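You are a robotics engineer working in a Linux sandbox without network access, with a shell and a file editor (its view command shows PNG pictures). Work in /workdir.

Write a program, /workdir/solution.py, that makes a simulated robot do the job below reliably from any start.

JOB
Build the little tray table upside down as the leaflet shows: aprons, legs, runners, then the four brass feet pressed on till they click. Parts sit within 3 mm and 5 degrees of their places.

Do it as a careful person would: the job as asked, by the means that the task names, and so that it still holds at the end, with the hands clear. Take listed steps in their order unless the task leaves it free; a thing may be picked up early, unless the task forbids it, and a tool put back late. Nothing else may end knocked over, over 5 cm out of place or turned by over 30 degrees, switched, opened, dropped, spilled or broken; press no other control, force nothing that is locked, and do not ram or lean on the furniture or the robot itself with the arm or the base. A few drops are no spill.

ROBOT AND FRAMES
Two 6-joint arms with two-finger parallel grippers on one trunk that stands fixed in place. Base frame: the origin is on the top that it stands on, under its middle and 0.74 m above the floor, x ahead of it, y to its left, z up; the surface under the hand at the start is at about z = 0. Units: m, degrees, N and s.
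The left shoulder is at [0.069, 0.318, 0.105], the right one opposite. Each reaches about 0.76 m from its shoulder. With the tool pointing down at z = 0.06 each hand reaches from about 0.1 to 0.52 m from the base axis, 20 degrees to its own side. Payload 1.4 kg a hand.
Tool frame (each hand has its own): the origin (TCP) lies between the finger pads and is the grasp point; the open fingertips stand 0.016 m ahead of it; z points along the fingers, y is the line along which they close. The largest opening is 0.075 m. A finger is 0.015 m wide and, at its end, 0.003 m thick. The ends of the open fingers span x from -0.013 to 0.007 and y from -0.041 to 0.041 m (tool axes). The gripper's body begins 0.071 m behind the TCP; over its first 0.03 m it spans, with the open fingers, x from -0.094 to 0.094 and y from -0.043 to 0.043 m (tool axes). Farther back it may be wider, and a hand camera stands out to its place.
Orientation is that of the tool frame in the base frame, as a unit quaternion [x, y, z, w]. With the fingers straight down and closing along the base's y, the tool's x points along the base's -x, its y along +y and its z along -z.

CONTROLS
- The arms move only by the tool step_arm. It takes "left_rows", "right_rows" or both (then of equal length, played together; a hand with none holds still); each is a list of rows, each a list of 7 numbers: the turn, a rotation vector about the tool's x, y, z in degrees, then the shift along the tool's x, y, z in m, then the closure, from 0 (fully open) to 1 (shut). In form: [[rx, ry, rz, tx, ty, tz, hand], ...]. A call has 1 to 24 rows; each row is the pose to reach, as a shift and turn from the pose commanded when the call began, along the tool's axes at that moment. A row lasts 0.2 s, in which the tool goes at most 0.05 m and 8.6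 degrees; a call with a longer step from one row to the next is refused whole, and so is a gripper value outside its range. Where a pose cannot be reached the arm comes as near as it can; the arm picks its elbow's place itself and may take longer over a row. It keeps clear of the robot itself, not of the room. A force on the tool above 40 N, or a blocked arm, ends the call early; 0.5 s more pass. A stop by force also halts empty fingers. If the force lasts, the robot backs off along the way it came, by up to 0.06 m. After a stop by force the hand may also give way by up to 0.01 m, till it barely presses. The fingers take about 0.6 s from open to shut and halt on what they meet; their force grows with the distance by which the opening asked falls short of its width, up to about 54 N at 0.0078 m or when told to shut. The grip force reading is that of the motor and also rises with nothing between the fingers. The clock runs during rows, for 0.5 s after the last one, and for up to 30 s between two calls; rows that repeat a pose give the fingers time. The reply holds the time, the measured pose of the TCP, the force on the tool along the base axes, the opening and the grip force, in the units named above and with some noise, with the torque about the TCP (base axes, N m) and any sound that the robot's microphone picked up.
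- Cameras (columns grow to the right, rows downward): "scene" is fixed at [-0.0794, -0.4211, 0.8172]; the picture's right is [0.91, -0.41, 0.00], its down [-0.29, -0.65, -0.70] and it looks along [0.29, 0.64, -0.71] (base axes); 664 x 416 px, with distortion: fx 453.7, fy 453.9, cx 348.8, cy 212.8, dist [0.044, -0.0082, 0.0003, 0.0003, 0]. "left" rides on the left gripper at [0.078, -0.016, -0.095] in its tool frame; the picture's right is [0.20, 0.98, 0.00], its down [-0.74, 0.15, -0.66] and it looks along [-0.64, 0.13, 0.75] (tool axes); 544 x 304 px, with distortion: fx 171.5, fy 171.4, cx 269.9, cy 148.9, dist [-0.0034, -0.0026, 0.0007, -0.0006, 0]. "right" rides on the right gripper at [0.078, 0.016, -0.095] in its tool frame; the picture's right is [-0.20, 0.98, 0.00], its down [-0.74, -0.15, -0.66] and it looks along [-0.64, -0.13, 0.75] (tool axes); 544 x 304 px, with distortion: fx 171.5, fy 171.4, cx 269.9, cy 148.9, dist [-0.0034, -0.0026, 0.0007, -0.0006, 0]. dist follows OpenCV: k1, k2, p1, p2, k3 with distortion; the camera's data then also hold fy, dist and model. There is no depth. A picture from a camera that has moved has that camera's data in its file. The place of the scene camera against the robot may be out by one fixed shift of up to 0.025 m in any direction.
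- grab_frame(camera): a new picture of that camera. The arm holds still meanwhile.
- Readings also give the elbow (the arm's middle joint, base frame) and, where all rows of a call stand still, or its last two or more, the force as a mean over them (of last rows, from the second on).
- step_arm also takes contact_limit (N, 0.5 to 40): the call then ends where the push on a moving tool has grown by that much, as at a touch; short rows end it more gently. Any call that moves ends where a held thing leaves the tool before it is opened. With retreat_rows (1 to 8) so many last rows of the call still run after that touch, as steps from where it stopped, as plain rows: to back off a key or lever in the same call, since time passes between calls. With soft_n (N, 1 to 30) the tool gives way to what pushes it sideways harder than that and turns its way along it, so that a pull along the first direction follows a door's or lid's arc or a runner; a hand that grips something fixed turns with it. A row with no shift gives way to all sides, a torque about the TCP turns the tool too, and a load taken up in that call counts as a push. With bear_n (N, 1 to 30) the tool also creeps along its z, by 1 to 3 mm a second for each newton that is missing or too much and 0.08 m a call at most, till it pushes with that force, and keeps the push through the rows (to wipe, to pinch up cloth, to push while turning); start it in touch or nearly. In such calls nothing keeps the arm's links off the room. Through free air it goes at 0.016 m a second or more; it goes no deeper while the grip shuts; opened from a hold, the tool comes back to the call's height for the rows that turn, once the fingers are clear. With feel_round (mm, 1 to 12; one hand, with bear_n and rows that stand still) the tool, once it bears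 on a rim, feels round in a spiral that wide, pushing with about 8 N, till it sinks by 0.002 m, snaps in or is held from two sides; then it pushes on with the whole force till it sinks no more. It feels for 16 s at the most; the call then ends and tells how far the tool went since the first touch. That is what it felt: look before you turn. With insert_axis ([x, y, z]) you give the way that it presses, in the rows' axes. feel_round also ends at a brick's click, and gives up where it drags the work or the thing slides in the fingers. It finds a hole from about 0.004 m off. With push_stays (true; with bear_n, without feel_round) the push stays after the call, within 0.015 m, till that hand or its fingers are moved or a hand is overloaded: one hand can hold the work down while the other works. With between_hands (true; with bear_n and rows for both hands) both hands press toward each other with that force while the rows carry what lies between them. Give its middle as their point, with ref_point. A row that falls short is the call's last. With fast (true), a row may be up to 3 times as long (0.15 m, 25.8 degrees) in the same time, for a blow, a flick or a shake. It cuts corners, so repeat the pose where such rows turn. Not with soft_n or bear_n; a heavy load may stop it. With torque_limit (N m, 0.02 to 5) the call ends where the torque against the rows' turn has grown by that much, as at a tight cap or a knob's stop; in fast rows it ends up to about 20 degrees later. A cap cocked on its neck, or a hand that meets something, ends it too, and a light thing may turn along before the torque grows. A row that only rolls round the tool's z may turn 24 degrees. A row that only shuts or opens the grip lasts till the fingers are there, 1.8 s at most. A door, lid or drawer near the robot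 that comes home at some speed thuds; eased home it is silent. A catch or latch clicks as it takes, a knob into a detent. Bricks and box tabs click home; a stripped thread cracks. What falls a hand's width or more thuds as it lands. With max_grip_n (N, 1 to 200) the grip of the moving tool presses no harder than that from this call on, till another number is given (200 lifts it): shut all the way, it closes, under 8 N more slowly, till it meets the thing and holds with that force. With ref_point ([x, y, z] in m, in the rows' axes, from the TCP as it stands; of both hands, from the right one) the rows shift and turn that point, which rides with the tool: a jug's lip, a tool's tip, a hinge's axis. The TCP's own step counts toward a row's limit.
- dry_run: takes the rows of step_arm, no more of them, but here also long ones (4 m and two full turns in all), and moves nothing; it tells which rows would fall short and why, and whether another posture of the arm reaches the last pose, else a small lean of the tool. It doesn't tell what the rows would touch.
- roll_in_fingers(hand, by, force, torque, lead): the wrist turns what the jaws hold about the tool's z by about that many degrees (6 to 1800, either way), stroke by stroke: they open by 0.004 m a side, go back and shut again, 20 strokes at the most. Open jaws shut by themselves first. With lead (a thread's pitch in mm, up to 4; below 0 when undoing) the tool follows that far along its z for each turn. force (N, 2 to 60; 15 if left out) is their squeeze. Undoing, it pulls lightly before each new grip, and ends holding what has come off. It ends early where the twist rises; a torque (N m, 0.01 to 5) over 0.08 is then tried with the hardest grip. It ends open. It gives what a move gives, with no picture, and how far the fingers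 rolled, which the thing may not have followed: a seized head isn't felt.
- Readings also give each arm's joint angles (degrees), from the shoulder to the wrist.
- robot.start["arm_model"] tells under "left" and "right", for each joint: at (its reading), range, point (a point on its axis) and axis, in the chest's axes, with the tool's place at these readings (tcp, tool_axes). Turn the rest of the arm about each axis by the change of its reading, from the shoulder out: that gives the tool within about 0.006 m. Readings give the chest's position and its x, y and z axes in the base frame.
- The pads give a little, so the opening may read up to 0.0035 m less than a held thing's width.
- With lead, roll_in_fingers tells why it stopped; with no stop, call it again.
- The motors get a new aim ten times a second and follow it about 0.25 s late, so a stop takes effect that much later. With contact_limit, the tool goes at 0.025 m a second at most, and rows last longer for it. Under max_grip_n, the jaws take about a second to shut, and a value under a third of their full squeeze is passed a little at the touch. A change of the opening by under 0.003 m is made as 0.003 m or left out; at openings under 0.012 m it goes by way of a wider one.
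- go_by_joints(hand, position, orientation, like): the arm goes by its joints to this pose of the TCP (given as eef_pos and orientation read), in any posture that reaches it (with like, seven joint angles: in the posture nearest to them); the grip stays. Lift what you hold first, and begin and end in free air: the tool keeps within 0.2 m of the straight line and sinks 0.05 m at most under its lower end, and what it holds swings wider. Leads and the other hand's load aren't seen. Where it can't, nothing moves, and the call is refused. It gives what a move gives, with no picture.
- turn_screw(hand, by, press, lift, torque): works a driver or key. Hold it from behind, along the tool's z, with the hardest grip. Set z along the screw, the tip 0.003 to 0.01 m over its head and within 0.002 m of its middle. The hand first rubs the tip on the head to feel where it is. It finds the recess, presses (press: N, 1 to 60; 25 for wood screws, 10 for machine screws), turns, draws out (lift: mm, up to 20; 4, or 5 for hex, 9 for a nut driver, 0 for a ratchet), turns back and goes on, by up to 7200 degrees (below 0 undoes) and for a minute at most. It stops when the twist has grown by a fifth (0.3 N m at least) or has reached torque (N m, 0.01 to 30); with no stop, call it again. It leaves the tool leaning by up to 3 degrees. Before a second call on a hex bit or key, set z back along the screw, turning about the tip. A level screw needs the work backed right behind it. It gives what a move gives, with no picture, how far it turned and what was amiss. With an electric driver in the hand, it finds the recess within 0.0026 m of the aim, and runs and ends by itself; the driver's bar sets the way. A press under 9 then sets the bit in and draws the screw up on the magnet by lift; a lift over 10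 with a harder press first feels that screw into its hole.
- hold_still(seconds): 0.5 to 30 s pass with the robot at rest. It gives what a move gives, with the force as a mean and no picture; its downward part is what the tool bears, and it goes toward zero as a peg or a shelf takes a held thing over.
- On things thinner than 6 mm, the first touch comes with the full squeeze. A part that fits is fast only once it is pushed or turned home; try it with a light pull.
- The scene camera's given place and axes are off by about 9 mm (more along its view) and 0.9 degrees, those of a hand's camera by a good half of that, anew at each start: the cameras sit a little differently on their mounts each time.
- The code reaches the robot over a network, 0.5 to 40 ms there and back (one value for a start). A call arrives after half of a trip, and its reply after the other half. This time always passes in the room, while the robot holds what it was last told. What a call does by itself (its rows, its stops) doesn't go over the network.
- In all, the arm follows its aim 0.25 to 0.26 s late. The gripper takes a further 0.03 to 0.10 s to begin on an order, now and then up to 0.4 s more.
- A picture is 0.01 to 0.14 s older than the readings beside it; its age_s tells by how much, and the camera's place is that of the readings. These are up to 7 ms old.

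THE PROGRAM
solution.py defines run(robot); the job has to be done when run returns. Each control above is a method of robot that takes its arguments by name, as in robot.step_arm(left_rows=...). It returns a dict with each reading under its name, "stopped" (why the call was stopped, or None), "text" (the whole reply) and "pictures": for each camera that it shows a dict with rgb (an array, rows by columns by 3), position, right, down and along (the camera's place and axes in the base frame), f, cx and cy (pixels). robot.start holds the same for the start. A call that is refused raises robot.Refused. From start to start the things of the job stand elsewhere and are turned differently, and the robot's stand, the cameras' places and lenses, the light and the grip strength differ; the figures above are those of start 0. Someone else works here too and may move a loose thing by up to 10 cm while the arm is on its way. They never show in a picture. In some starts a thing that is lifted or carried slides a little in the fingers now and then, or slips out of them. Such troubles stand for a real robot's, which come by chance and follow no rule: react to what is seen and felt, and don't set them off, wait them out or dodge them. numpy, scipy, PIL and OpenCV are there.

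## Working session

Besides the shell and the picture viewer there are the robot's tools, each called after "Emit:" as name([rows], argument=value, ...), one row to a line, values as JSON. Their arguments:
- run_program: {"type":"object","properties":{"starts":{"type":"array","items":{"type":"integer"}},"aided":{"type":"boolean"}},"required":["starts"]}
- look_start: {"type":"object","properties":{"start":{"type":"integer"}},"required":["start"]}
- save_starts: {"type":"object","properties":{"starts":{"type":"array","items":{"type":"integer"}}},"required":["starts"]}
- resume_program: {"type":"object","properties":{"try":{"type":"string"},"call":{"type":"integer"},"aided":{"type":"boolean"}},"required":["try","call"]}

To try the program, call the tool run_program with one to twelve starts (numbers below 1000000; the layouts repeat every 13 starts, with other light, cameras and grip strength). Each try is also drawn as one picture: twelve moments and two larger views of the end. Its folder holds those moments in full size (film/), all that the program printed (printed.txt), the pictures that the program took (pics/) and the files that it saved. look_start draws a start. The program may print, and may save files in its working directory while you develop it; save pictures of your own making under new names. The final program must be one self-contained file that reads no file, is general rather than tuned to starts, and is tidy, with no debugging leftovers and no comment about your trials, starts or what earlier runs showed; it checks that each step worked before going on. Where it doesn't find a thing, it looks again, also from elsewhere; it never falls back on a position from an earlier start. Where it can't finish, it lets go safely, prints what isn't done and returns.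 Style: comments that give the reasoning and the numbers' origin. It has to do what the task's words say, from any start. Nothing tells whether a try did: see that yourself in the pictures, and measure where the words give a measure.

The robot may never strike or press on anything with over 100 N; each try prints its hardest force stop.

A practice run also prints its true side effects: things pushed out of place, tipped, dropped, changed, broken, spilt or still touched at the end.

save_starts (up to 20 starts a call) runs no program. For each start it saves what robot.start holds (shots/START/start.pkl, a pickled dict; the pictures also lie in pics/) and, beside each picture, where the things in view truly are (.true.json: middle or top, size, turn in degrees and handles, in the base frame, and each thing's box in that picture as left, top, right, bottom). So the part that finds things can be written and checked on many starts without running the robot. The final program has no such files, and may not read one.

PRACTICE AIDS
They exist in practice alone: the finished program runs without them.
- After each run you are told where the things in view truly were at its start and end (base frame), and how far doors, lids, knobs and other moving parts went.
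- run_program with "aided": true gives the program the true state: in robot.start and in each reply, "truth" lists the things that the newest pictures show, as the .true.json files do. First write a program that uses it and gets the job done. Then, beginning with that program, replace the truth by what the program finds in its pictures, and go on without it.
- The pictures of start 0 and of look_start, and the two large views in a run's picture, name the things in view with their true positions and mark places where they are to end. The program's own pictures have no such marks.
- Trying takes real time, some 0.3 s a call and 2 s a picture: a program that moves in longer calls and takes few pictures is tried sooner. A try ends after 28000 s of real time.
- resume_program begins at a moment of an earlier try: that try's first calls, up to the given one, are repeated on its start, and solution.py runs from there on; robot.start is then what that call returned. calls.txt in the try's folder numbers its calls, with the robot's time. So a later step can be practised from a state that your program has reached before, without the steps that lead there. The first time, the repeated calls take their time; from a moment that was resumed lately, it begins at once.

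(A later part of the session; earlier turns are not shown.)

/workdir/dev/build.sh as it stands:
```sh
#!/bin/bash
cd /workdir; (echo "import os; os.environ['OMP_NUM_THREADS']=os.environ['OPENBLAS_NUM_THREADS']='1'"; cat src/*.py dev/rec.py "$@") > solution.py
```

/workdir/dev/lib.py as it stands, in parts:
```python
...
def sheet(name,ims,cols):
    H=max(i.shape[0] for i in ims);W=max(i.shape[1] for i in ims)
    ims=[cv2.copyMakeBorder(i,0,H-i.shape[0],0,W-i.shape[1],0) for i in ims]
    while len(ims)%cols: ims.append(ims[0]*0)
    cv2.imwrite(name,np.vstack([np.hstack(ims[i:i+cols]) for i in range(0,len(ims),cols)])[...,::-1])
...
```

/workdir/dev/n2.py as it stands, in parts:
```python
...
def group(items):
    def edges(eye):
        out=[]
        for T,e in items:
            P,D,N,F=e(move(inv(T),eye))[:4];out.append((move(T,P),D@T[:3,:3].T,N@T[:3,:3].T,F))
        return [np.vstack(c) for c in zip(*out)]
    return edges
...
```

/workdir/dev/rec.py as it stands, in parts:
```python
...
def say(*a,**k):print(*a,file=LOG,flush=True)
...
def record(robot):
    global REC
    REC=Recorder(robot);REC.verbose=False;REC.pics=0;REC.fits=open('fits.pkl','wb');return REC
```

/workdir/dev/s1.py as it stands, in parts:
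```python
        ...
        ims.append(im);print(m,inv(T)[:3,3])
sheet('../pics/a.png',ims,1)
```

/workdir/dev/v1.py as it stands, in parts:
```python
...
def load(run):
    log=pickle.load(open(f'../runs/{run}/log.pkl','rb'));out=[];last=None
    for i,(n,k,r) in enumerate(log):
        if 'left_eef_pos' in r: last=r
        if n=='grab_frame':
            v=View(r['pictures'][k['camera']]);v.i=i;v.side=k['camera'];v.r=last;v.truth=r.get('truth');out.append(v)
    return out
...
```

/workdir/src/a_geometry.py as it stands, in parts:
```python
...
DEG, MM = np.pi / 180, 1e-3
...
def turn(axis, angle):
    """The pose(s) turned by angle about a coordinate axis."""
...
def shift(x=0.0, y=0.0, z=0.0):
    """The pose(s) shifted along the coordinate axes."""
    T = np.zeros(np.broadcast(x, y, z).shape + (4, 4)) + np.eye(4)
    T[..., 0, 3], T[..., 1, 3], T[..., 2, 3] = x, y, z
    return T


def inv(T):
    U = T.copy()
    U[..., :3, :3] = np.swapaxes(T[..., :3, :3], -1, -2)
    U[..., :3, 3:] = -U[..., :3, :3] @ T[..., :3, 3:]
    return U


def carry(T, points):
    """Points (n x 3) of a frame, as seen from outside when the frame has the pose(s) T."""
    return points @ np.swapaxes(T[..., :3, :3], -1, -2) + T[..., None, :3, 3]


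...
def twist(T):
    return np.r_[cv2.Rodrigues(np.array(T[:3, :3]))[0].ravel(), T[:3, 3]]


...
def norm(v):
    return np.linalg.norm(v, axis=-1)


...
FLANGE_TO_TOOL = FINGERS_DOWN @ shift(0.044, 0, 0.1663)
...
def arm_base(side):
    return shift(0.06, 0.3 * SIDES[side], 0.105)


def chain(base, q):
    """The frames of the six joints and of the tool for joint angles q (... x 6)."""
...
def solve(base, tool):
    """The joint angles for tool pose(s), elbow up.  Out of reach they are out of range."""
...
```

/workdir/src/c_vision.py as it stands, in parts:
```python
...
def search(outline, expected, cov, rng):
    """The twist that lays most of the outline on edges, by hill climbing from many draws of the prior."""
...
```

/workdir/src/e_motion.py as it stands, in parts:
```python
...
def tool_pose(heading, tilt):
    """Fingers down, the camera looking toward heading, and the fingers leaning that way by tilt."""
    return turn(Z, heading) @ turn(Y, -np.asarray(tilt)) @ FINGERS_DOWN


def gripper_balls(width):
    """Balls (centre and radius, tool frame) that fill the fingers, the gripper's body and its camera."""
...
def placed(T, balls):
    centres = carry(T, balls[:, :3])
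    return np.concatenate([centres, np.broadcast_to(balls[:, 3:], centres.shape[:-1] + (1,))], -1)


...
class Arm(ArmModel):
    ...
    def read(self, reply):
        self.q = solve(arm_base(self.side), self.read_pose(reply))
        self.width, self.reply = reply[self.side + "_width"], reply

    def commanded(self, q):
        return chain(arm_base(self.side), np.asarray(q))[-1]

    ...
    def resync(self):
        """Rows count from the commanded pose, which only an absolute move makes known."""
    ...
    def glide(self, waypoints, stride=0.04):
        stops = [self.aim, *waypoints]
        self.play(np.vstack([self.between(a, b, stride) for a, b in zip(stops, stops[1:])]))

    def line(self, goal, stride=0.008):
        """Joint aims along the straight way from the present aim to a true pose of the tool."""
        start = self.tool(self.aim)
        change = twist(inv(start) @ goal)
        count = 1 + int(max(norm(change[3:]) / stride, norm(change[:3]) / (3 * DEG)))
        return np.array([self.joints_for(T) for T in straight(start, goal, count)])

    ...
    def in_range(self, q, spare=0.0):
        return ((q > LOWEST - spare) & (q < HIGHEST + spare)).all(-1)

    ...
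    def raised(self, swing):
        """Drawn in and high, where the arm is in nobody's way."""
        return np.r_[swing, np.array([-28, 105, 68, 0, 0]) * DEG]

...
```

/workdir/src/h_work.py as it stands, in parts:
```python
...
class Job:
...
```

View /workdir/runs/011_start19/film.png

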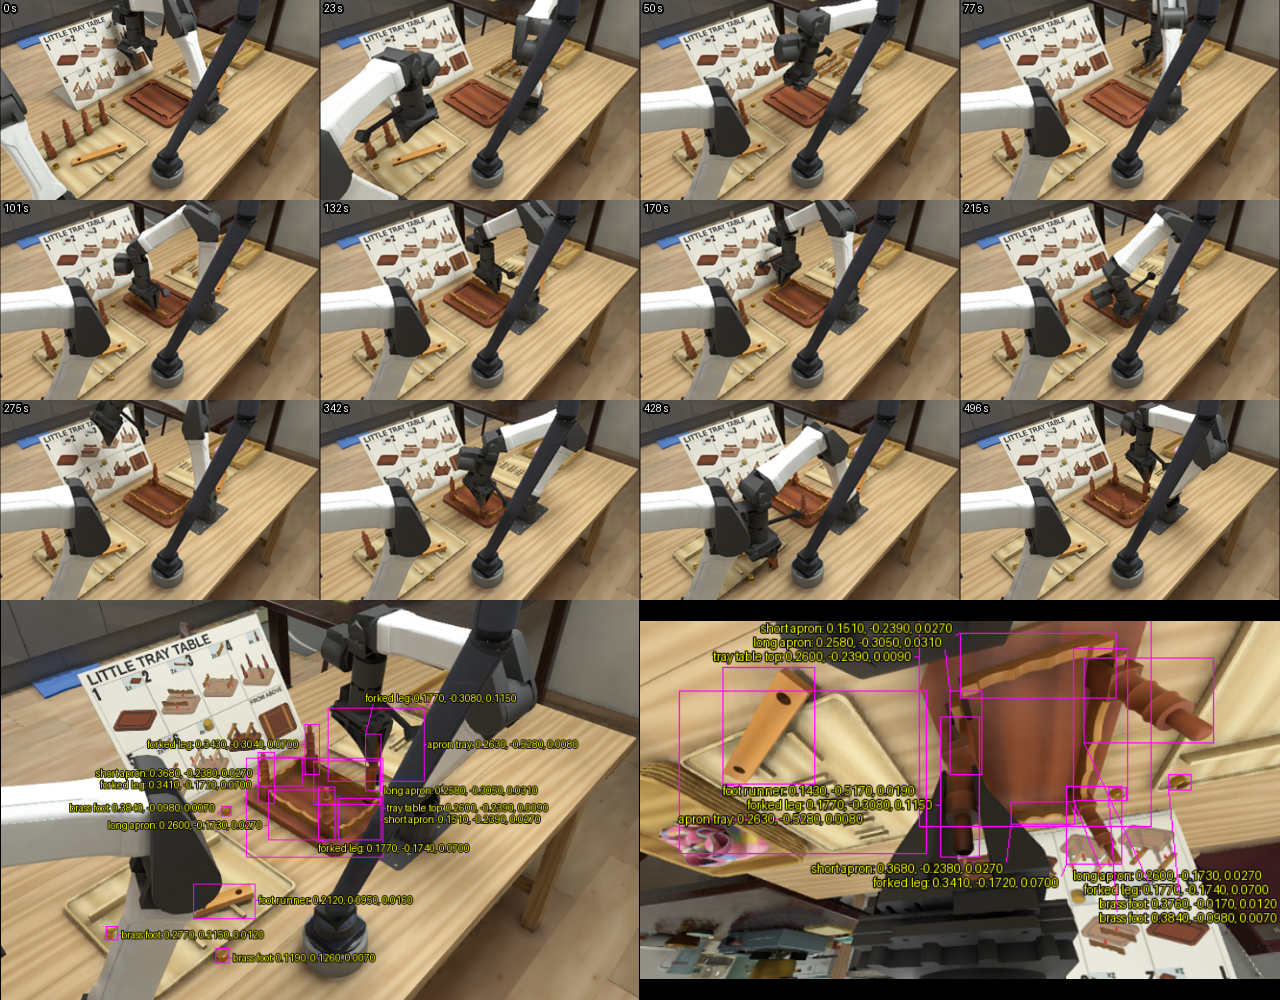

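```bash
cd /workdir/dev && cat > y1.py <<'EOF'
def run(robot):
    robot=record(robot);J=Job(robot);rng=np.random.default_rng(1);out=[]
    for a in J.arms:
        a.glide([a.raised(a.q[0])]);a.resync()
    L,R=J.arms
    L.glide([np.array([90,-5,80,80,0,0])*DEG]);R.glide([R.raised(0)])
    def dry(a,qs):
        into=inv(a.commanded(a.aim))
        rows=[[*(twist(into@T)/np.repeat([DEG,1],3)).round(6).tolist(),0.] for T in a.commanded(qs)]
        try:t=robot.dry_run(**{a.side+'_rows':rows})['text']
        except robot.Refused as e:t='REFUSED '+str(e)
        out.append((a.side,a.aim,J.arms[a is L].aim,qs,t));return t
    n=0
    while n<420:
        az=rng.uniform(-100,100)*DEG;r=rng.uniform(.06,.17);z=rng.uniform(0.01,.16)
        T=shift(.06,-.3)@turn(Z,az)@shift(r,0,z)@tool_pose(rng.uniform(-110,110)*DEG,rng.uniform(-25,30)*DEG)
        q=solve(arm_base('right'),T)
        if not R.in_range(q):continue
        q0=solve(arm_base('right'),shift(.06,-.3)@turn(Z,az)@shift(.12)@turn(Z,-az)@shift(-.06,.3)@T)
        if not R.in_range(q0):continue
        n+=1;t=dry(R,np.vstack([np.linspace(R.aim,q0,4)[1:],np.linspace(q0,q,19)[1:]]))
        if n<8:say(t)
    for park in ([90,-5,80,80,0,0],[70,-28,105,68,0,0],[40,-10,80,80,0,0]):
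        L.glide([np.array(park)*DEG]);n=0
        while n<90:
            T=shift(rng.uniform(0.06,.35),rng.uniform(0.0,.22),rng.uniform(.01,.16))@tool_pose(rng.uniform(-40,180)*DEG,rng.uniform(-25,30)*DEG)
            q=solve(arm_base('right'),T)
            if not R.in_range(q):continue
            q0=q.copy();q0[0]=min(q[0]-10*DEG,40*DEG);n+=1
            dry(R,np.vstack([np.linspace(R.aim,q0,4)[1:],np.linspace(q0,q,19)[1:]]))
    pickle.dump(out,open('dry.pkl','wb'))
EOF
bash build.sh dev/y1.py; python - <<'EOF'
from lib import *
for q in ([90,-5,80,80,0,0],[70,-28,105,68,0,0],[40,-10,80,80,0,0]):print(chain(arm_base('left'),np.array(q)*DEG)[-1][:3,3])
EOF
```

```text
[0.06   0.5798 0.253 ]
[0.1363 0.5096 0.2296]
[0.2637 0.4709 0.2751]
```

Emit:
run_program(starts=[19], aided=true)

```text
start 19: the program ran to its end; ended at 27 s after 699 calls; force stops 0; side effects: none; picture: runs/012_start19/film.png
truly, at the start (base frame, m): tray table top middle [0.26, -0.239, 0.009], turned -179.0 degrees; long apron middle [0.313, -0.526, 0.021], turned -88.0 degrees; foot runner middle [0.212, 0.095, 0.016], turned 64.0 degrees; long apron middle [0.358, -0.524, 0.021], turned -88.0 degrees; short apron middle [0.268, -0.528, 0.021], turned -88.0 degrees; foot runner middle [0.143, -0.517, 0.019], turned -68.0 degrees; forked leg middle [0.325, 0.2, 0.064], turned -90.0 degrees; forked leg middle [0.325, 0.13, 0.064], turned -90.0 degrees; forked leg middle [0.325, 0.06, 0.064], turned -90.0 degrees; forked leg middle [0.325, -0.01, 0.064], turned -90.0 degrees; brass foot middle [0.277, 0.215, 0.012], turned -69.0 degrees; brass foot middle [0.119, 0.126, 0.007], turned 20.0 degrees; brass foot middle [0.376, -0.017, 0.012], turned 50.0 degrees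; brass foot middle [0.384, -0.098, 0.007], turned -165.0 degrees; tray table leaflet middle [0.554, -0.196, 0.133], turned -91.0 degrees; leg tray middle [0.26, 0.095, 0.012], turned -90.0 degrees
truly, at the end (base frame, m): tray table top middle [0.26, -0.239, 0.009], turned -179.0 degrees; long apron middle [0.313, -0.526, 0.021], turned -88.0 degrees; short apron middle [0.223, -0.53, 0.021], turned -88.0 degrees; foot runner middle [0.212, 0.095, 0.016], turned 64.0 degrees; long apron middle [0.358, -0.524, 0.021], turned -88.0 degrees; short apron middle [0.268, -0.528, 0.021], turned -88.0 degrees; forked leg middle [0.325, 0.2, 0.064], turned -90.0 degrees; forked leg middle [0.325, 0.13, 0.064], turned -90.0 degrees; forked leg middle [0.325, 0.06, 0.064], turned -90.0 degrees; forked leg middle [0.325, -0.01, 0.064], turned -90.0 degrees; brass foot middle [0.119, 0.126, 0.007], turned 20.0 degrees; brass foot middle [0.376, -0.017, 0.012], turned 50.0 degrees; brass foot middle [0.384, -0.098, 0.007], turned -165.0 degrees; tray table leaflet middle [0.554, -0.196, 0.133], turned -91.0 degrees; apron tray middle [0.263, -0.528, 0.008], turned -88.0 degrees
```

```bash
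cd /workdir/dev && cut -c1-900 ../runs/012_start19/log.txt; python - <<'EOF'
from lib import *
import re,collections
D=pickle.load(open('../runs/012_start19/dry.pkl','rb'))
c=collections.Counter(re.sub(r'[-\d.]+','#',d[4])[:200] for d in D)
for k,v in c.most_common(14):print(v,k)
EOF
```

```text
every row is in reach
right hand would fall short: row 20, 21 (row 20: the arm would meet the robot's body; short by 0.006 m and 0.0 degrees; no clear posture reaches the last pose from here; it does with the tool turned by [-12.0, 27.0, -4.0] degrees about the base axes)
right hand would fall short: row 16, 17, 18, 19, 20, 21 (row 16: the arm would meet the robot's body; short by 0.006 m and 0.0 degrees; no clear posture reaches the last pose from here)
right hand would fall short: row 19, 20, 21 (row 19: the arm would meet the robot's body; short by 0.005 m and 0.0 degrees; no clear posture reaches the last pose from here; it does with the tool turned by [-11.0, 7.0, -7.0] degrees about the base axes)
right hand would fall short: row 16, 17, 18, 19, 20, 21 (row 16: the arm would meet the robot's body; short by 0.004 m and 0.0 degrees; no clear posture reaches the last pose from here)
right hand would fall short: row 21 (row 21: the arm would meet the robot's body; short by 0.009 m and 0.0 degrees; no clear posture reaches the last pose from here; it does with the tool turned by [-4.0, -13.0, 6.0] degrees about the base axes)
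every row is in reach
458 every row is in reach
23 right hand would fall short: row # (row #: the arm would meet the robot's body; short by # m and # degrees; no clear posture reaches the last pose from here; it does with the tool turned by [#, #, #] 
17 right hand would fall short: row #, # (row #: the arm would meet the robot's body; short by # m and # degrees; no clear posture reaches the last pose from here; it does with the tool turned by [#, #, 
15 right hand would fall short: row #, #, #, #, #, # (row #: the arm would meet the robot's body; short by # m and # degrees; no clear posture reaches the last pose from here)
14 right hand would fall short: row #, #, #, #, # (row #: the arm would meet the robot's body; short by # m and # degrees; no clear posture reaches the last pose from here)
12 right hand would fall short: row #, #, # (row #: the arm would meet the robot's body; short by # m and # degrees; no clear posture reaches the last pose from here; it does with the tool turned by [#, 
11 right hand would fall short: row #, #, #, #, #, #, #, #, #, # (row #: the arm would meet the robot's body; short by # m and # degrees; no clear posture reaches the last pose from here)
11 right hand would fall short: row #, #, #, #, #, #, # (row #: the arm would meet the robot's body; short by # m and # degrees; no clear posture reaches the last pose from here)
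11 right hand would fall short: row #, #, # (row #: the arm would meet the robot's body; short by # m and # degrees; no clear posture reaches the last pose from here)
10 right hand would fall short: row #, #, #, # (row #: the arm would meet the robot's body; short by # m and # degrees; no clear posture reaches the last pose from here; it does with the tool turned by [
9 right hand would fall short: row #, #, #, #, #, #, #, # (row #: the arm would meet the robot's body; short by # m and # degrees; no clear posture reaches the last pose from here)
9 right hand would fall short: row #, #, #, #, # (row #: the arm would meet the robot's body; short by # m and # degrees; no clear posture reaches the last pose from here; it does with the tool turned b
9 right hand would fall short: row #, #, #, #, #, #, #, #, # (row #: the arm would meet the robot's body; short by # m and # degrees; no clear posture reaches the last pose from here)
8 right hand would fall short: row # (row #: the arm would meet the robot's body; short by # m and # degrees; no clear posture reaches the last pose from here)
```

```bash
cd /workdir/dev && cat > y2.py <<'EOF'
from lib import *
import re,collections
D=pickle.load(open('../runs/012_start19/dry.pkl','rb'))
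rows=[]
for i,(side,aim,other,qs,t) in enumerate(D):
    m=re.search(r'\(row (\d+): ([^;]*);',t)
    rows.append((i,qs,other,int(m.group(1))-1 if m else None,m.group(2) if m else 'ok'))
print(collections.Counter((r[0]//90 if r[0]>=420 else 0,r[4]) for r in rows))
B=arm_base('right')
cam=np.array([[.078,.016,-.095]])
for i,qs,o,k,why in rows[:420]:
    if 'body' in why and i<110:
        F=chain(B,qs[k]);T=inv(B@turn(Z,qs[k][0]))@F[-1];p=carry(T,np.vstack([[0,0,0],cam,[[0,0,-.166]],[[.044,0,-.166]]]))
        print(k,(qs[k]/DEG).round(),[(round(np.hypot(*x[:2])*1e3),round(x[2]*1e3+105)) for x in p],(F[-1][:3,3]*1e3).round())
EOF
python y2.py
```

```text
Counter({(0, 'ok'): 214, (0, "the arm would meet the robot's body"): 203, (5, 'ok'): 81, (6, 'ok'): 80, (7, 'ok'): 54, (4, 'ok'): 29, (6, "the arm would meet the robot's body"): 9, (5, "the arm would meet the robot's body"): 7, (7, "the arm would meet the robot's body"): 6, (0, 'joint 6 at its end (1 is at the shoulder)'): 3, (5, 'the arm would meet the other arm'): 2, (4, "the arm would meet the robot's body"): 1, (6, 'the arm would meet the other arm'): 1})
19 [ 72. -20. 138.  69.  -6.  42.] [(125, 61), (96, 166), (138, 225), (118, 231)] [ 139. -202.   61.]
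15 [-37. -23. 137.  75.   6. -37.] [(106, 76), (110, 183), (123, 239), (100, 247)] [ 163. -323.   76.]
18 [ 63. -32. 143.  70. -28. -94.] [(132, 54), (165, 101), (135, 200), (153, 180)] [ 152. -206.   54.]
15 [ 12. -38. 132.  80.   7.  51.] [(104, 109), (83, 192), (94, 273), (91, 267)] [ 164. -292.  109.]
20 [ 78. -16. 134.  83.   1.  -3.] [(64, 89), (37, 206), (125, 244), (84, 260)] [  67. -236.   89.]
13 [ -1. -32. 141.  74.  10. -69.] [(121, 74), (160, 181), (118, 237), (125, 245)] [ 162. -235.   74.]
20 [-16. -51. 137.  81.  -7. -26.] [(72, 105), (60, 177), (38, 265), (38, 254)] [ 129. -319.  105.]
18 [  4. -29. 148.  64. -11.  74.] [(131, 42), (146, 151), (125, 205), (135, 213)] [ 174. -366.   42.]
11 [-47. -36. 143.  65.  11.  55.] [(125, 58), (95, 132), (110, 219), (107, 209)] [ 143. -393.   58.]
19 [-64. -29. 137.  71.   0.  26.] [(108, 75), (48, 170), (107, 241), (76, 241)] [  90. -403.   75.]
17 [-47. -25. 144.  67.   3. -27.] [(91, 45), (81, 149), (107, 209), (77, 215)] [ 140. -343.   45.]
14 [-98. -24. 140.  62.  -3. -67.] [(151, 49), (174, 140), (150, 215), (151, 213)] [  71. -451.   49.]
14 [ 57. -41. 141.  72. -20. -68.] [(118, 76), (129, 136), (103, 230), (112, 215)] [ 138. -212.   76.]
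14 [ 88.  -8. 139.  64. -18.  49.] [(146, 45), (132, 163), (165, 196), (151, 214)] [ 149. -183.   45.]
19 [ 86.  -3. 130.  73. -12.  30.] [(136, 65), (106, 184), (181, 218), (152, 235)] [ 125. -180.   65.]
18 [-44. -25. 137.  77.   9. -48.] [(113, 84), (133, 194), (124, 246), (112, 255)] [ 170. -324.   84.]
10 [ 29. -29. 143.  60.   3.  31.] [(128, 47), (63, 133), (113, 212), (87, 207)] [ 177. -249.   47.]
14 [  3. -22. 147.  62.  13. -59.] [(127, 34), (155, 146), (130, 195), (127, 206)] [ 158. -220.   34.]
14 [-68.  -5. 135.  61.  -3.  14.] [(139, 30), (79, 138), (168, 193), (128, 201)] [  94. -435.   30.]
16 [-42. -36. 149.  59.   8.  48.] [(116, 31), (80, 110), (100, 194), (92, 186)] [ 140. -384.   31.]
16 [ 43. -17. 135.  78.  -5.  19.] [(89, 79), (45, 192), (129, 238), (93, 251)] [ 142. -264.   79.]
12 [-44. -26. 146.  61.   1. -42.] [(112, 31), (113, 129), (116, 197), (98, 198)] [ 161. -350.   31.]
14 [-53. -25. 138.  69.  -2.  62.] [(140, 67), (132, 165), (141, 233), (139, 235)] [ 104. -433.   67.]
7 [-61. -26. 146.  62.  10.  96.] [(147, 28), (177, 108), (156, 192), (177, 184)] [ 120. -434.   28.]
19 [ 58. -30. 147.  57.  20.  73.] [(148, 31), (131, 92), (137, 186), (144, 170)] [ 123. -166.   31.]
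18 [-76. -22. 141.  60.  -2. -45.] [(142, 43), (133, 135), (138, 208), (121, 207)] [ 120. -428.   43.]
20 [  9. -40. 137.  76. -16. -66.] [(113, 91), (128, 158), (101, 249), (109, 236)] [ 172. -291.   91.]
16 [ 31. -39. 139.  70.  -2. -11.] [(102, 82), (40, 162), (75, 245), (37, 238)] [ 146. -245.   82.]
20 [-31. -15. 129.  83.   9. -27.] [(102, 102), (101, 218), (142, 259), (111, 273)] [ 162. -308.  102.]
18 [  6. -11. 132.  75.  -1.   4.] [(102, 71), (53, 185), (148, 231), (106, 243)] [ 162. -295.   71.]
19 [-39. -37. 138.  74.   9.  60.] [(112, 83), (99, 162), (104, 246), (106, 238)] [ 140. -379.   83.]
17 [ 80. -30. 145.  70.  -9.  66.] [(121, 56), (131, 164), (120, 220), (124, 228)] [ 144. -213.   56.]
13 [ 48. -25. 142.  66.   9. -76.] [(149, 56), (187, 162), (146, 220), (154, 227)] [  98. -156.   56.]
15 [ 45. -36. 147.  65.  -2. -30.] [(93, 42), (77, 131), (84, 208), (61, 204)] [ 114. -224.   42.]
15 [-28. -24. 141.  46.   4.  14.] [(189, 48), (85, 114), (140, 206), (101, 192)] [ 227. -387.   48.]
2 [ 87.   4. 121.  49.  11.  62.] [(276, 30), (234, 107), (263, 193), (252, 183)] [ 80. -25.  30.]
14 [ 13.  -9. 140.  68.  -9.  25.] [(101, 40), (67, 156), (144, 196), (112, 211)] [ 159. -321.   40.]
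2 [ 87.  -2. 107.  63.   9.  38.] [(279, 117), (198, 190), (248, 278), (220, 267)] [ 74. -21. 117.]
2 [ 94.  10. 116.  58.  -7.  58.] [(263, 37), (234, 142), (272, 201), (257, 207)] [ 98. -40.  37.]
19 [ -8. -12. 142.  68.  12. -34.] [(105, 43), (115, 160), (137, 198), (113, 214)] [ 154. -253.   43.]
7 [-72. -21. 143.  57.   3.  60.] [(152, 31), (133, 121), (149, 197), (144, 194)] [  78. -451.   31.]
14 [-13. -33. 141.  47.   0.   1.] [(193, 75), (83, 126), (120, 224), (81, 205)] [ 248. -344.   75.]
18 [106. -39. 138.  77. -20. -78.] [(115, 87), (142, 150), (110, 243), (125, 228)] [  44. -186.   87.]
14 [-57. -13. 139.  58.  -2.  23.] [(137, 29), (73, 130), (149, 195), (113, 198)] [ 115. -426.   29.]
18 [  3. -29. 150.  58.  -4. -73.] [(127, 19), (163, 109), (127, 185), (136, 182)] [ 182. -262.   19.]
13 [ 73. -27. 148.  52. -15. -65.] [(152, 20), (156, 88), (137, 179), (138, 166)] [ 108. -156.   20.]
15 [ 44. -35. 136.  78.  -3. -70.] [(115, 91), (151, 181), (114, 256), (123, 254)] [ 116. -200.   91.]
2 [ 84.  -7. 129.  58.   1. -74.] [(220, 48), (243, 144), (221, 214), (221, 214)] [ 38. -81.  48.]
12 [ 83. -28. 141.  68.  -5.  73.] [(136, 61), (147, 162), (135, 226), (143, 230)] [ 130. -183.   61.]
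20 [-43. -10. 137.  58.   0.  -3.] [(139, 30), (74, 132), (155, 195), (111, 199)] [ 163. -394.   30.]
12 [-35. -31. 148.  65.  23.  95.] [(129, 30), (147, 87), (138, 183), (157, 166)] [ 177. -354.   30.]
10 [ 52. -33. 146.  59.  11.  53.] [(132, 41), (95, 114), (114, 202), (108, 191)] [ 143. -197.   41.]
10 [-77. -18. 140.  49.   1.   9.] [(174, 35), (80, 116), (147, 199), (105, 192)] [  97. -470.   35.]
```

```bash
cd /workdir/dev && cat > y3.py <<'EOF'
from lib import *
import re
from scipy.optimize import minimize
D=pickle.load(open('../runs/012_start19/dry.pkl','rb'))
Q=[];Yy=[]
for i,(side,aim,other,qs,t) in enumerate(D):
    m=re.search(r'\(row (\d+): ([^;]*);',t)
    if not m: Q+=[qs[-1],qs[-4]];Yy+=[0,0]
    elif 'body' in m.group(2):
        k=int(m.group(1))-1
        if k>3:Q+=[qs[k],qs[k-1]];Yy+=[1,0]
Q=np.array(Q);Yy=np.array(Yy);B=arm_base('right');F=chain(B,Q)
def seg(p,a,b):
    t=np.clip(((p-a)*(b-a)).sum(-1)/((b-a)**2).sum(-1),0,1);return norm(p-a-t[...,None]*(b-a))
G=gripper_balls(.075);G=G[G[:,3]>.02];bl=placed(F[-1],G);P,Rr=bl[...,:3],bl[...,3]
base=(seg(P,np.array([.06,-.3,0]),np.array([.06,-.3,.1]))-Rr).min(1)
upper=(seg(P,F[1][:,None,:3,3],F[2][:,None,:3,3])-Rr).min(1)
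pole=(seg(P,np.array([0,0,0.]),np.array([0,0,1.]))-Rr).min(1)
import matplotlib;matplotlib.use('Agg');import matplotlib.pyplot as plt
f,a=plt.subplots(1,3,figsize=(18,6));c=np.where(Yy,'r','g');n=pole>.1
a[0].scatter(base[n],upper[n],c=c[n],s=8);a[1].scatter(Q[n,2]/DEG,base[n],c=c[n],s=8);a[2].scatter(pole[~n],upper[~n],c=c[~n],s=8);plt.savefig('../pics/a.png',dpi=80)
EOF
python y3.py
```

```text
Traceback (most recent call last):
  File "/workdir/dev/y3.py", line 19, in <module>
    import matplotlib;matplotlib.use('Agg');import matplotlib.pyplot as plt
    ^^^^^^^^^^^^^^^^^
ModuleNotFoundError: No module named 'matplotlib'
```

View /workdir/pics/a.png

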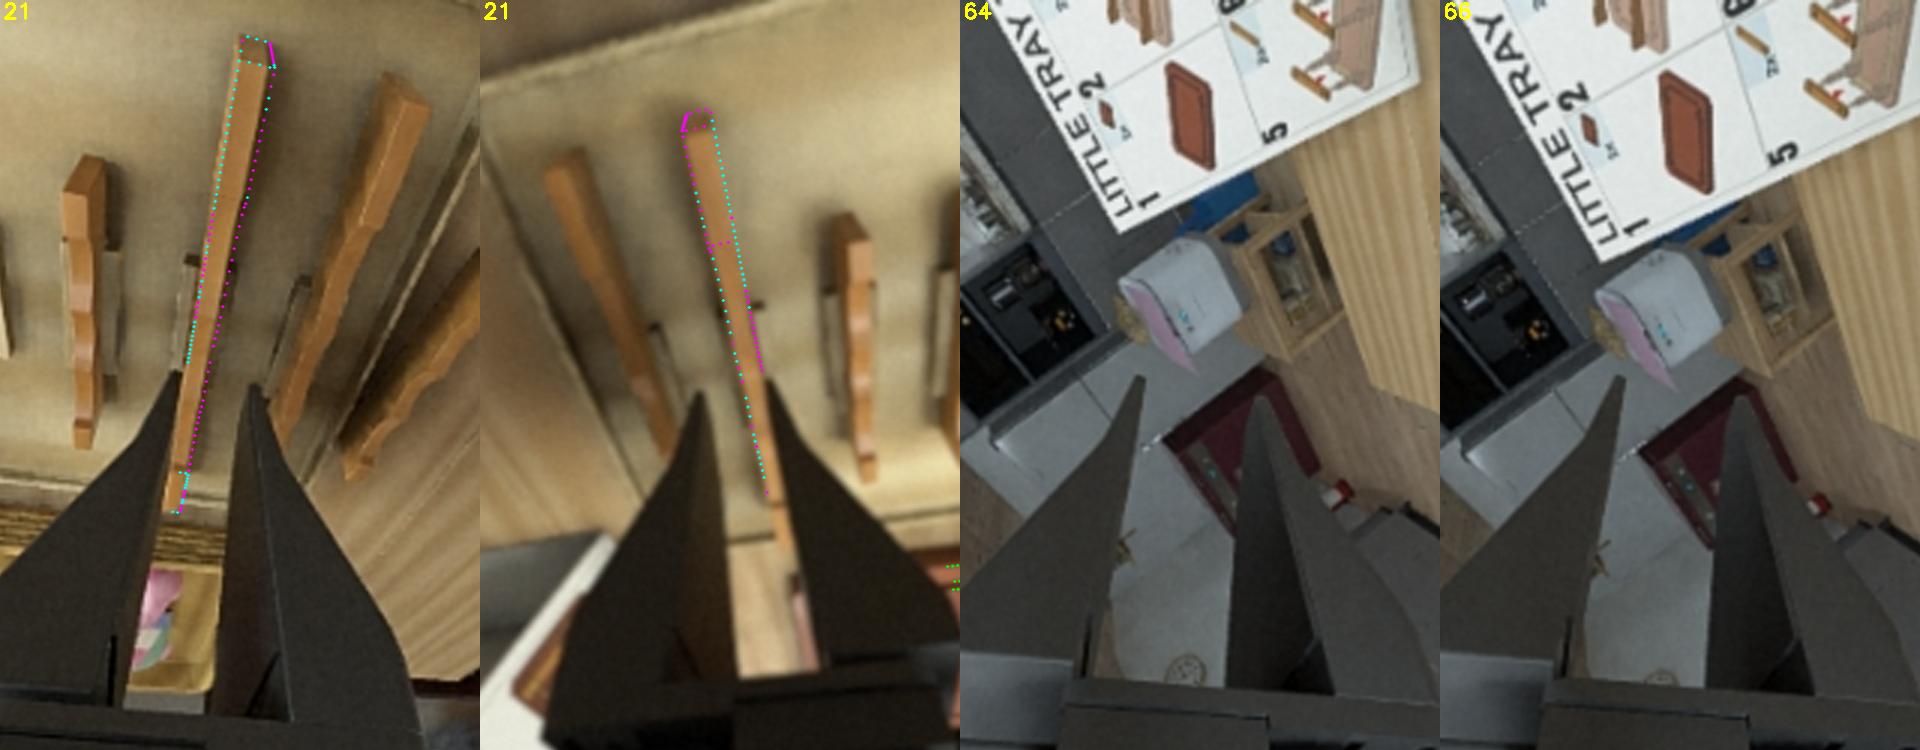

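```bash
cd /workdir/dev && cat >> lib.py <<'EOF'
def scatter(x,y,c,title=''):
    im=np.full((520,620,3),255,np.uint8);lo=np.array([min(x),min(y)]);hi=np.array([max(x),max(y)])
    f=lambda a,b:(int(60+(a-lo[0])/(hi[0]-lo[0])*540),int(480-(b-lo[1])/(hi[1]-lo[1])*450))
    for k,(l,h) in enumerate(zip(lo,hi)):
        st=10**np.floor(np.log10((h-l)/4));st*=1 if (h-l)/st<10 else 2 if (h-l)/st<20 else 5
        for t in np.arange(np.ceil(l/st),h/st)*st:
            a,b=(f(t,lo[1]),f(t,hi[1])) if k==0 else (f(lo[0],t),f(hi[0],t))
            cv2.line(im,a,b,(220,220,220));cv2.putText(im,'%g'%round(t,4),(a[0]-10,500) if k==0 else (5,a[1]+4),0,.4,(0,0,0))
    for a,b,k in zip(x,y,c):cv2.circle(im,f(a,b),2,[(0,160,0),(255,0,0),(0,0,255),(200,150,0),(200,0,200),(0,180,180),(0,0,0)][int(k)],-1)
    cv2.putText(im,title,(60,18),0,.55,(0,0,0));return im
EOF
sed -i '/matplotlib/,$d' y3.py; cat >> y3.py <<'EOF'
n=pole>.1
sheet('../pics/a.png',[scatter(base[n]*1e3,upper[n]*1e3,Yy[n],'base, upper'),scatter(Q[n,2]/DEG,upper[n]*1e3,Yy[n],'elbow, upper'),scatter(pole[~n]*1e3,upper[~n]*1e3,Yy[~n],'pole, upper')],3)
EOF
python y3.py
```

```text
(no output)
```

View /workdir/pics/a.png

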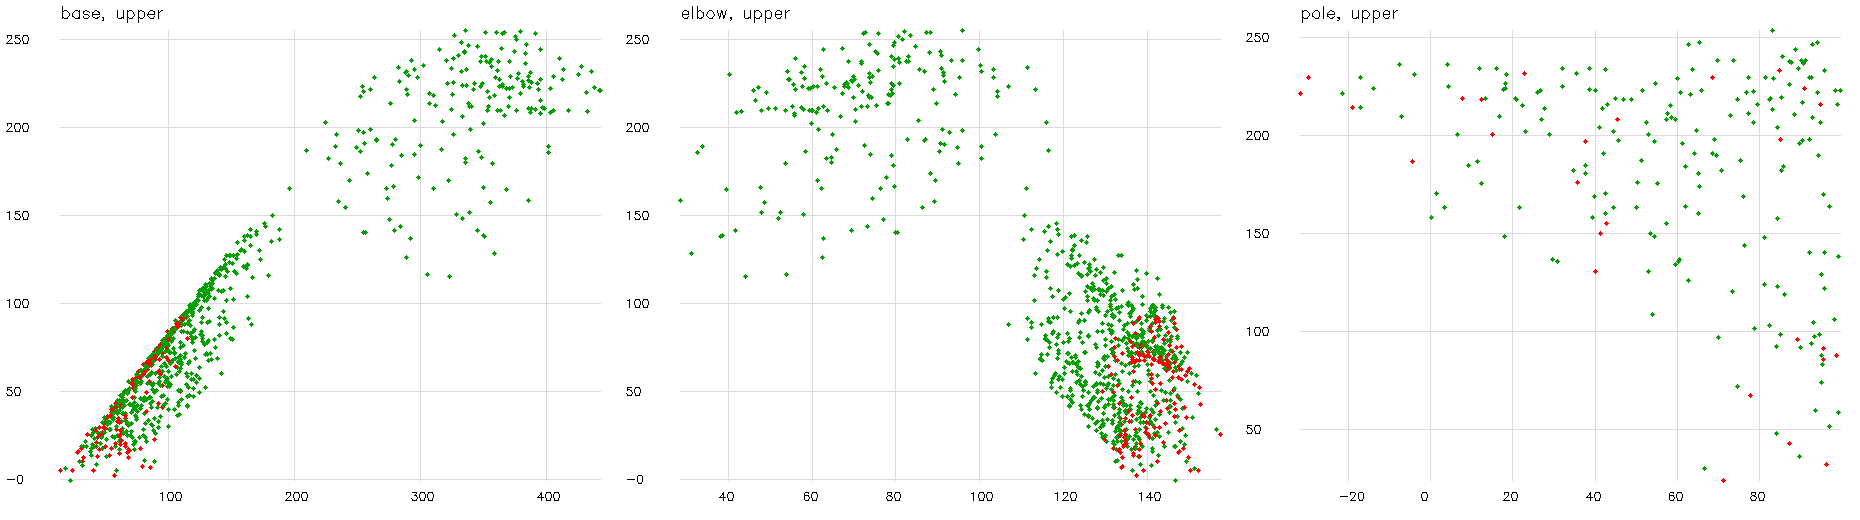

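```bash
cd /workdir/dev && sed -i '/^n=pole/,$d' y3.py; cat > y4.py <<'EOF'
exec(open('y3.py').read())
n=norm(F[-1][:,:2,3]-[.06,-.3])<.2
ims=[]
for p in ((0,0,0),(0,0,-.04),(0,0,-.085),(0,0,-.15),(.078,.016,-.095),(-.08,0,-.085)):
    w=carry(F[-1],np.array([p]))[:,0];ims.append(scatter(norm(w[n,:2]-[.06,-.3])*1e3,w[n,2]*1e3,Yy[n],str(p)))
sheet('../pics/a.png',ims,3)
EOF
python y4.py
```

```text
(no output)
```

View /workdir/pics/a.png

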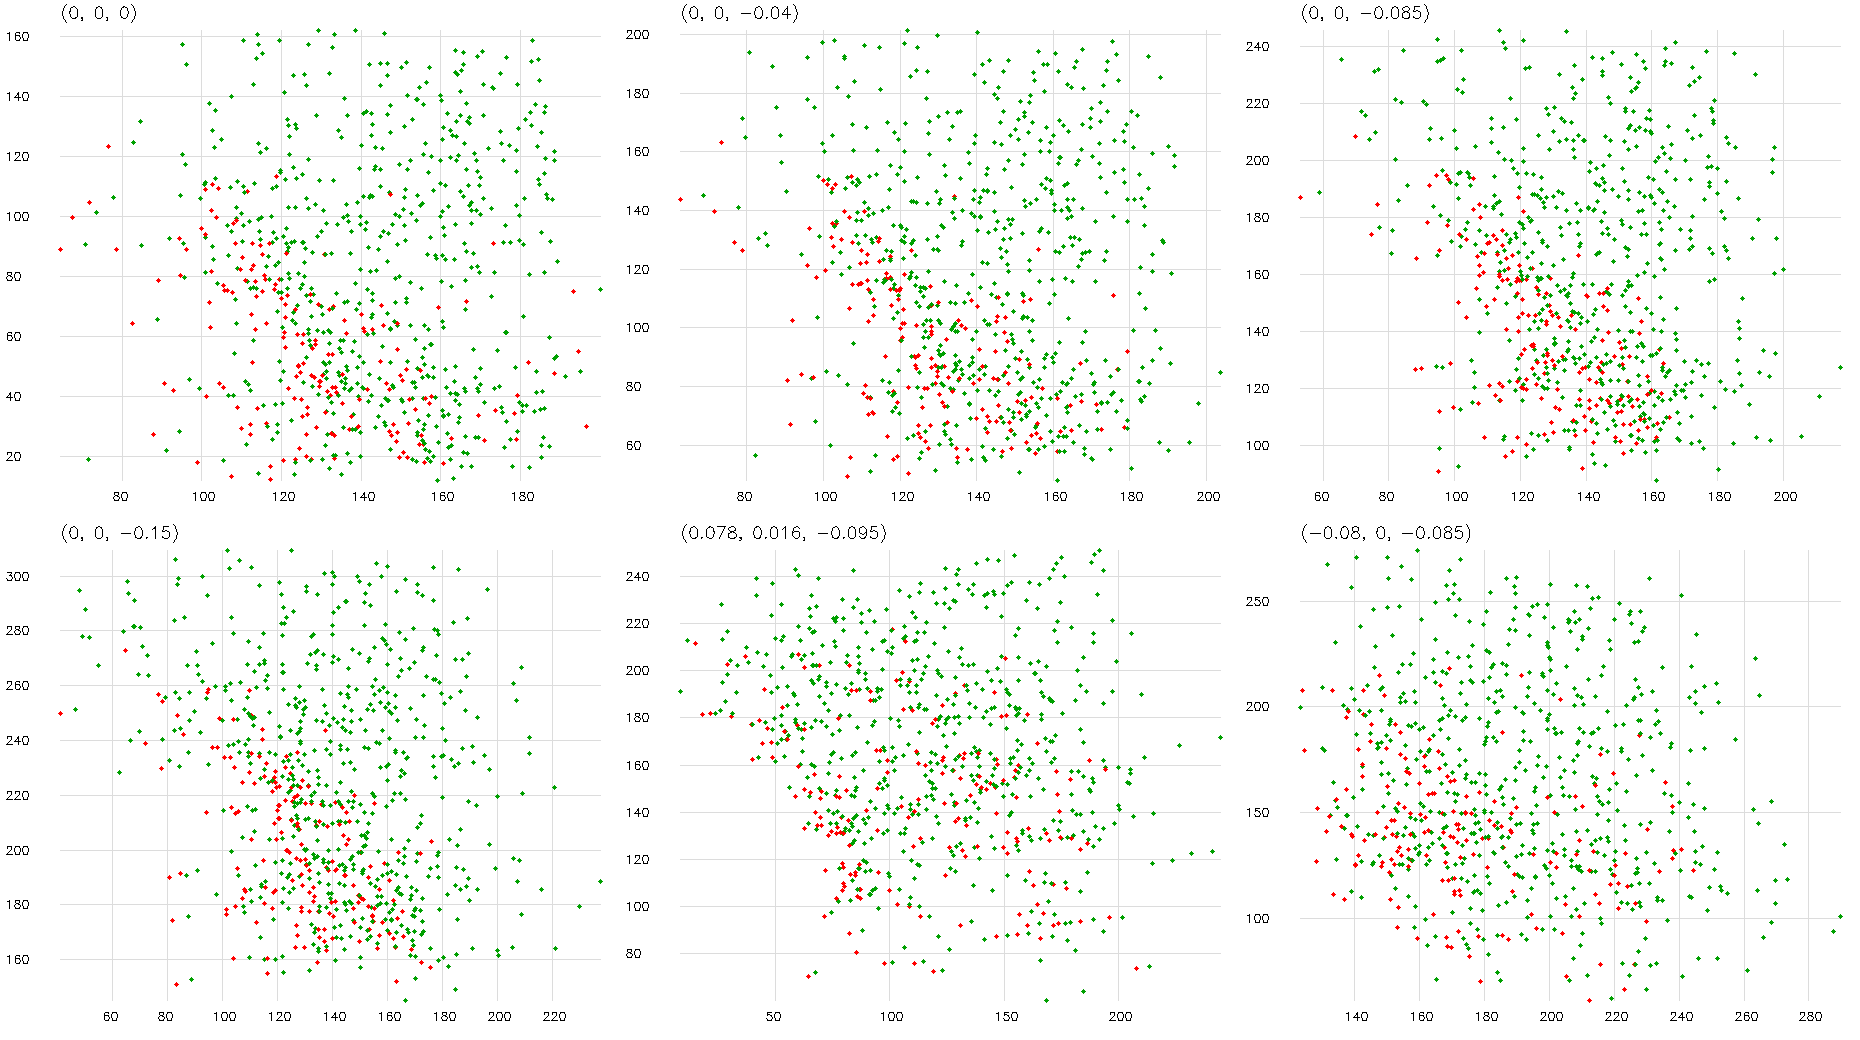

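```bash
cd /workdir/dev && cat > y4.py <<'EOF'
exec(open('y3.py').read())
n=norm(F[-1][:,:2,3]-[.06,-.3])<.21
T=F[-1][n].copy();T[:,:2,3]-=[.06,-.3];y=Yy[n]*2-1;Qn=Q[n]
Ts=turn(Z,-Qn[:,0])@T
def boxd(p,c,h):
    d=np.abs(p-c)-h;return norm(np.maximum(d,0))+np.minimum(d.max(-1),0)
def gaps(x,K,mode):
    b=x[:4*K].reshape(K,4);w=x[4*K:]
    p=carry(Ts if mode=='turn' else T,b[:,:3])
    if mode=='cyl':
        d=np.stack([norm(p[...,:2]-w[:2])-w[3],p[...,2]-w[2]],-1);d=norm(np.maximum(d,0))+np.minimum(d.max(-1),0)
    else:d=boxd(p,np.r_[w[0],w[1],-.1],np.r_[w[3],w[4],w[2]+.1])
    return d-b[:,3]
def loss(x,K,mode,s):
    g=-s*np.log(np.exp(-gaps(x,K,mode)/s).sum(1));return np.logaddexp(0,y*g/s).mean()
rng=np.random.default_rng(0)
for mode in ('cyl','box','turn'):
  for K in (3,5):
    best=None
    for t in range(4):
        b=np.array([(0,0,-.03,.05),(.07,0,-.09,.04),(-.04,0,-.12,.05),(0,.04,-.06,.04),(0,-.04,-.06,.04)][:K])+rng.normal(0,.012,(K,4))
        x=np.r_[b.ravel(),0,0,.07,.04,.04]
        for s in (.006,.003,.0015):x=minimize(lambda v:loss(v*1e-2,K,mode,s),x*100,method='L-BFGS-B',options=dict(maxiter=120)).x*1e-2
        l=loss(x,K,mode,.0015)
        if best is None or l<best[0]:best=(l,x)
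    l,x=best;g=gaps(x,K,mode).min(1);print(mode,K,round(l,3),'err',((g<0)!=(y>0)).mean().round(3),'max gap of refused',g[y>0].max().round(4),'min gap ok',g[y<0].min().round(4));print((x[:4*K].reshape(K,4)*1e3).round(),(x[4*K:]*1e3).round(),flush=True)
EOF
time python y4.py
```

```text
cyl 3 0.935 err 0.19 max gap of refused 0.0198 min gap ok -0.0379
[[ -24.    1.  -47.  206.]
 [ 122.   13.  -70.  124.]
 [ -36.   -5. -101.   76.]] [-27.   0.  32. -40.  40.]
cyl 5 0.696 err 0.174 max gap of refused 0.0209 min gap ok -0.0209
[[  76.   19.  -21.   84.]
 [ 121.   11.  -84.   83.]
 [ -85.   53. -123.  154.]
 [   7.   53.  -30.  106.]
 [  -9.  -48.  -39.  117.]] [-24.  -0.  55.  -4.  40.]
box 3 0.754 err 0.178 max gap of refused 0.0224 min gap ok -0.0293
[[ -26.    0.  -58.  232.]
 [ 100.   23.  -72.  167.]
 [ -34.   -3. -126.   48.]] [  14.    1.   38. -100.  -36.]
box 5 0.556 err 0.162 max gap of refused 0.023 min gap ok -0.0215
[[  76.   24.    8.  192.]
 [ 101.   22.  -78.  223.]
 [ -30.   -6. -118.   34.]
 [  -8.   33.  -30.  248.]
 [ -14.  -31.  -48.  256.]] [  12.    0.   18. -146.  -59.]
turn 3 0.417 err 0.214 max gap of refused 0.0082 min gap ok -0.0033
[[ -37.    0. -160.  274.]
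 [ -26.   -2. -164.  278.]
 [ -45.   -7. -158.  274.]] [  48.   -5.  219.   88. -273.]
turn 5 0.423 err 0.214 max gap of refused 0.0078 min gap ok -0.004
[[ -46.   -7. -157.  227.]
 [ -21.   -2. -179.  231.]
 [ -45.  -11. -102.   50.]
 [ -38.   -1. -164.  226.]
 [ -17.  -16.  -48.   36.]] [  51.   -5.  229.   91. -226.]
real	1m7.904s
user	1m7.820s
sys	0m0.044s
```

```bash
cd /workdir/dev && cat > y4.py <<'EOF'
exec(open('y3.py').read())
n=norm(F[-1][:,:2,3]-[.06,-.3])<.21
q=Q[n]/DEG;y=Yy[n]
w=carry(F[-1],np.array([[-.044,0,-.1663]]))[n,0];wr=norm(w[:,:2]-[.06,-.3])*1e3
w2=carry(F[-1],np.array([[-.044,0,-.0]]))[n,0];w3=carry(F[-1],np.array([[-.044,0,-.08]]))[n,0]
R=lambda w:norm(w[:,:2]-[.06,-.3])*1e3
sheet('../pics/a.png',[scatter(q[:,1],q[:,2],y,'sh,el'),scatter(q[:,5],q[:,2],y,'spin,el'),scatter(q[:,3],q[:,2],y,'pitch,el'),scatter(wr,w[:,2]*1e3,y,'flange'),scatter(R(w2),w2[:,2]*1e3,y,'axis 0'),scatter(R(w3),w3[:,2]*1e3,y,'axis -80')],3)
print(FLANGE_TO_TOOL, inv(FLANGE_TO_TOOL))
EOF
python y4.py
```

```text
[[-1.      0.      0.     -0.044 ]
 [ 0.      1.      0.      0.    ]
 [-0.      0.     -1.     -0.1663]
 [ 0.      0.      0.      1.    ]] [[-1.      0.     -0.     -0.044 ]
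 [ 0.      1.      0.      0.    ]
 [ 0.      0.     -1.     -0.1663]
 [ 0.      0.      0.      1.    ]]
```

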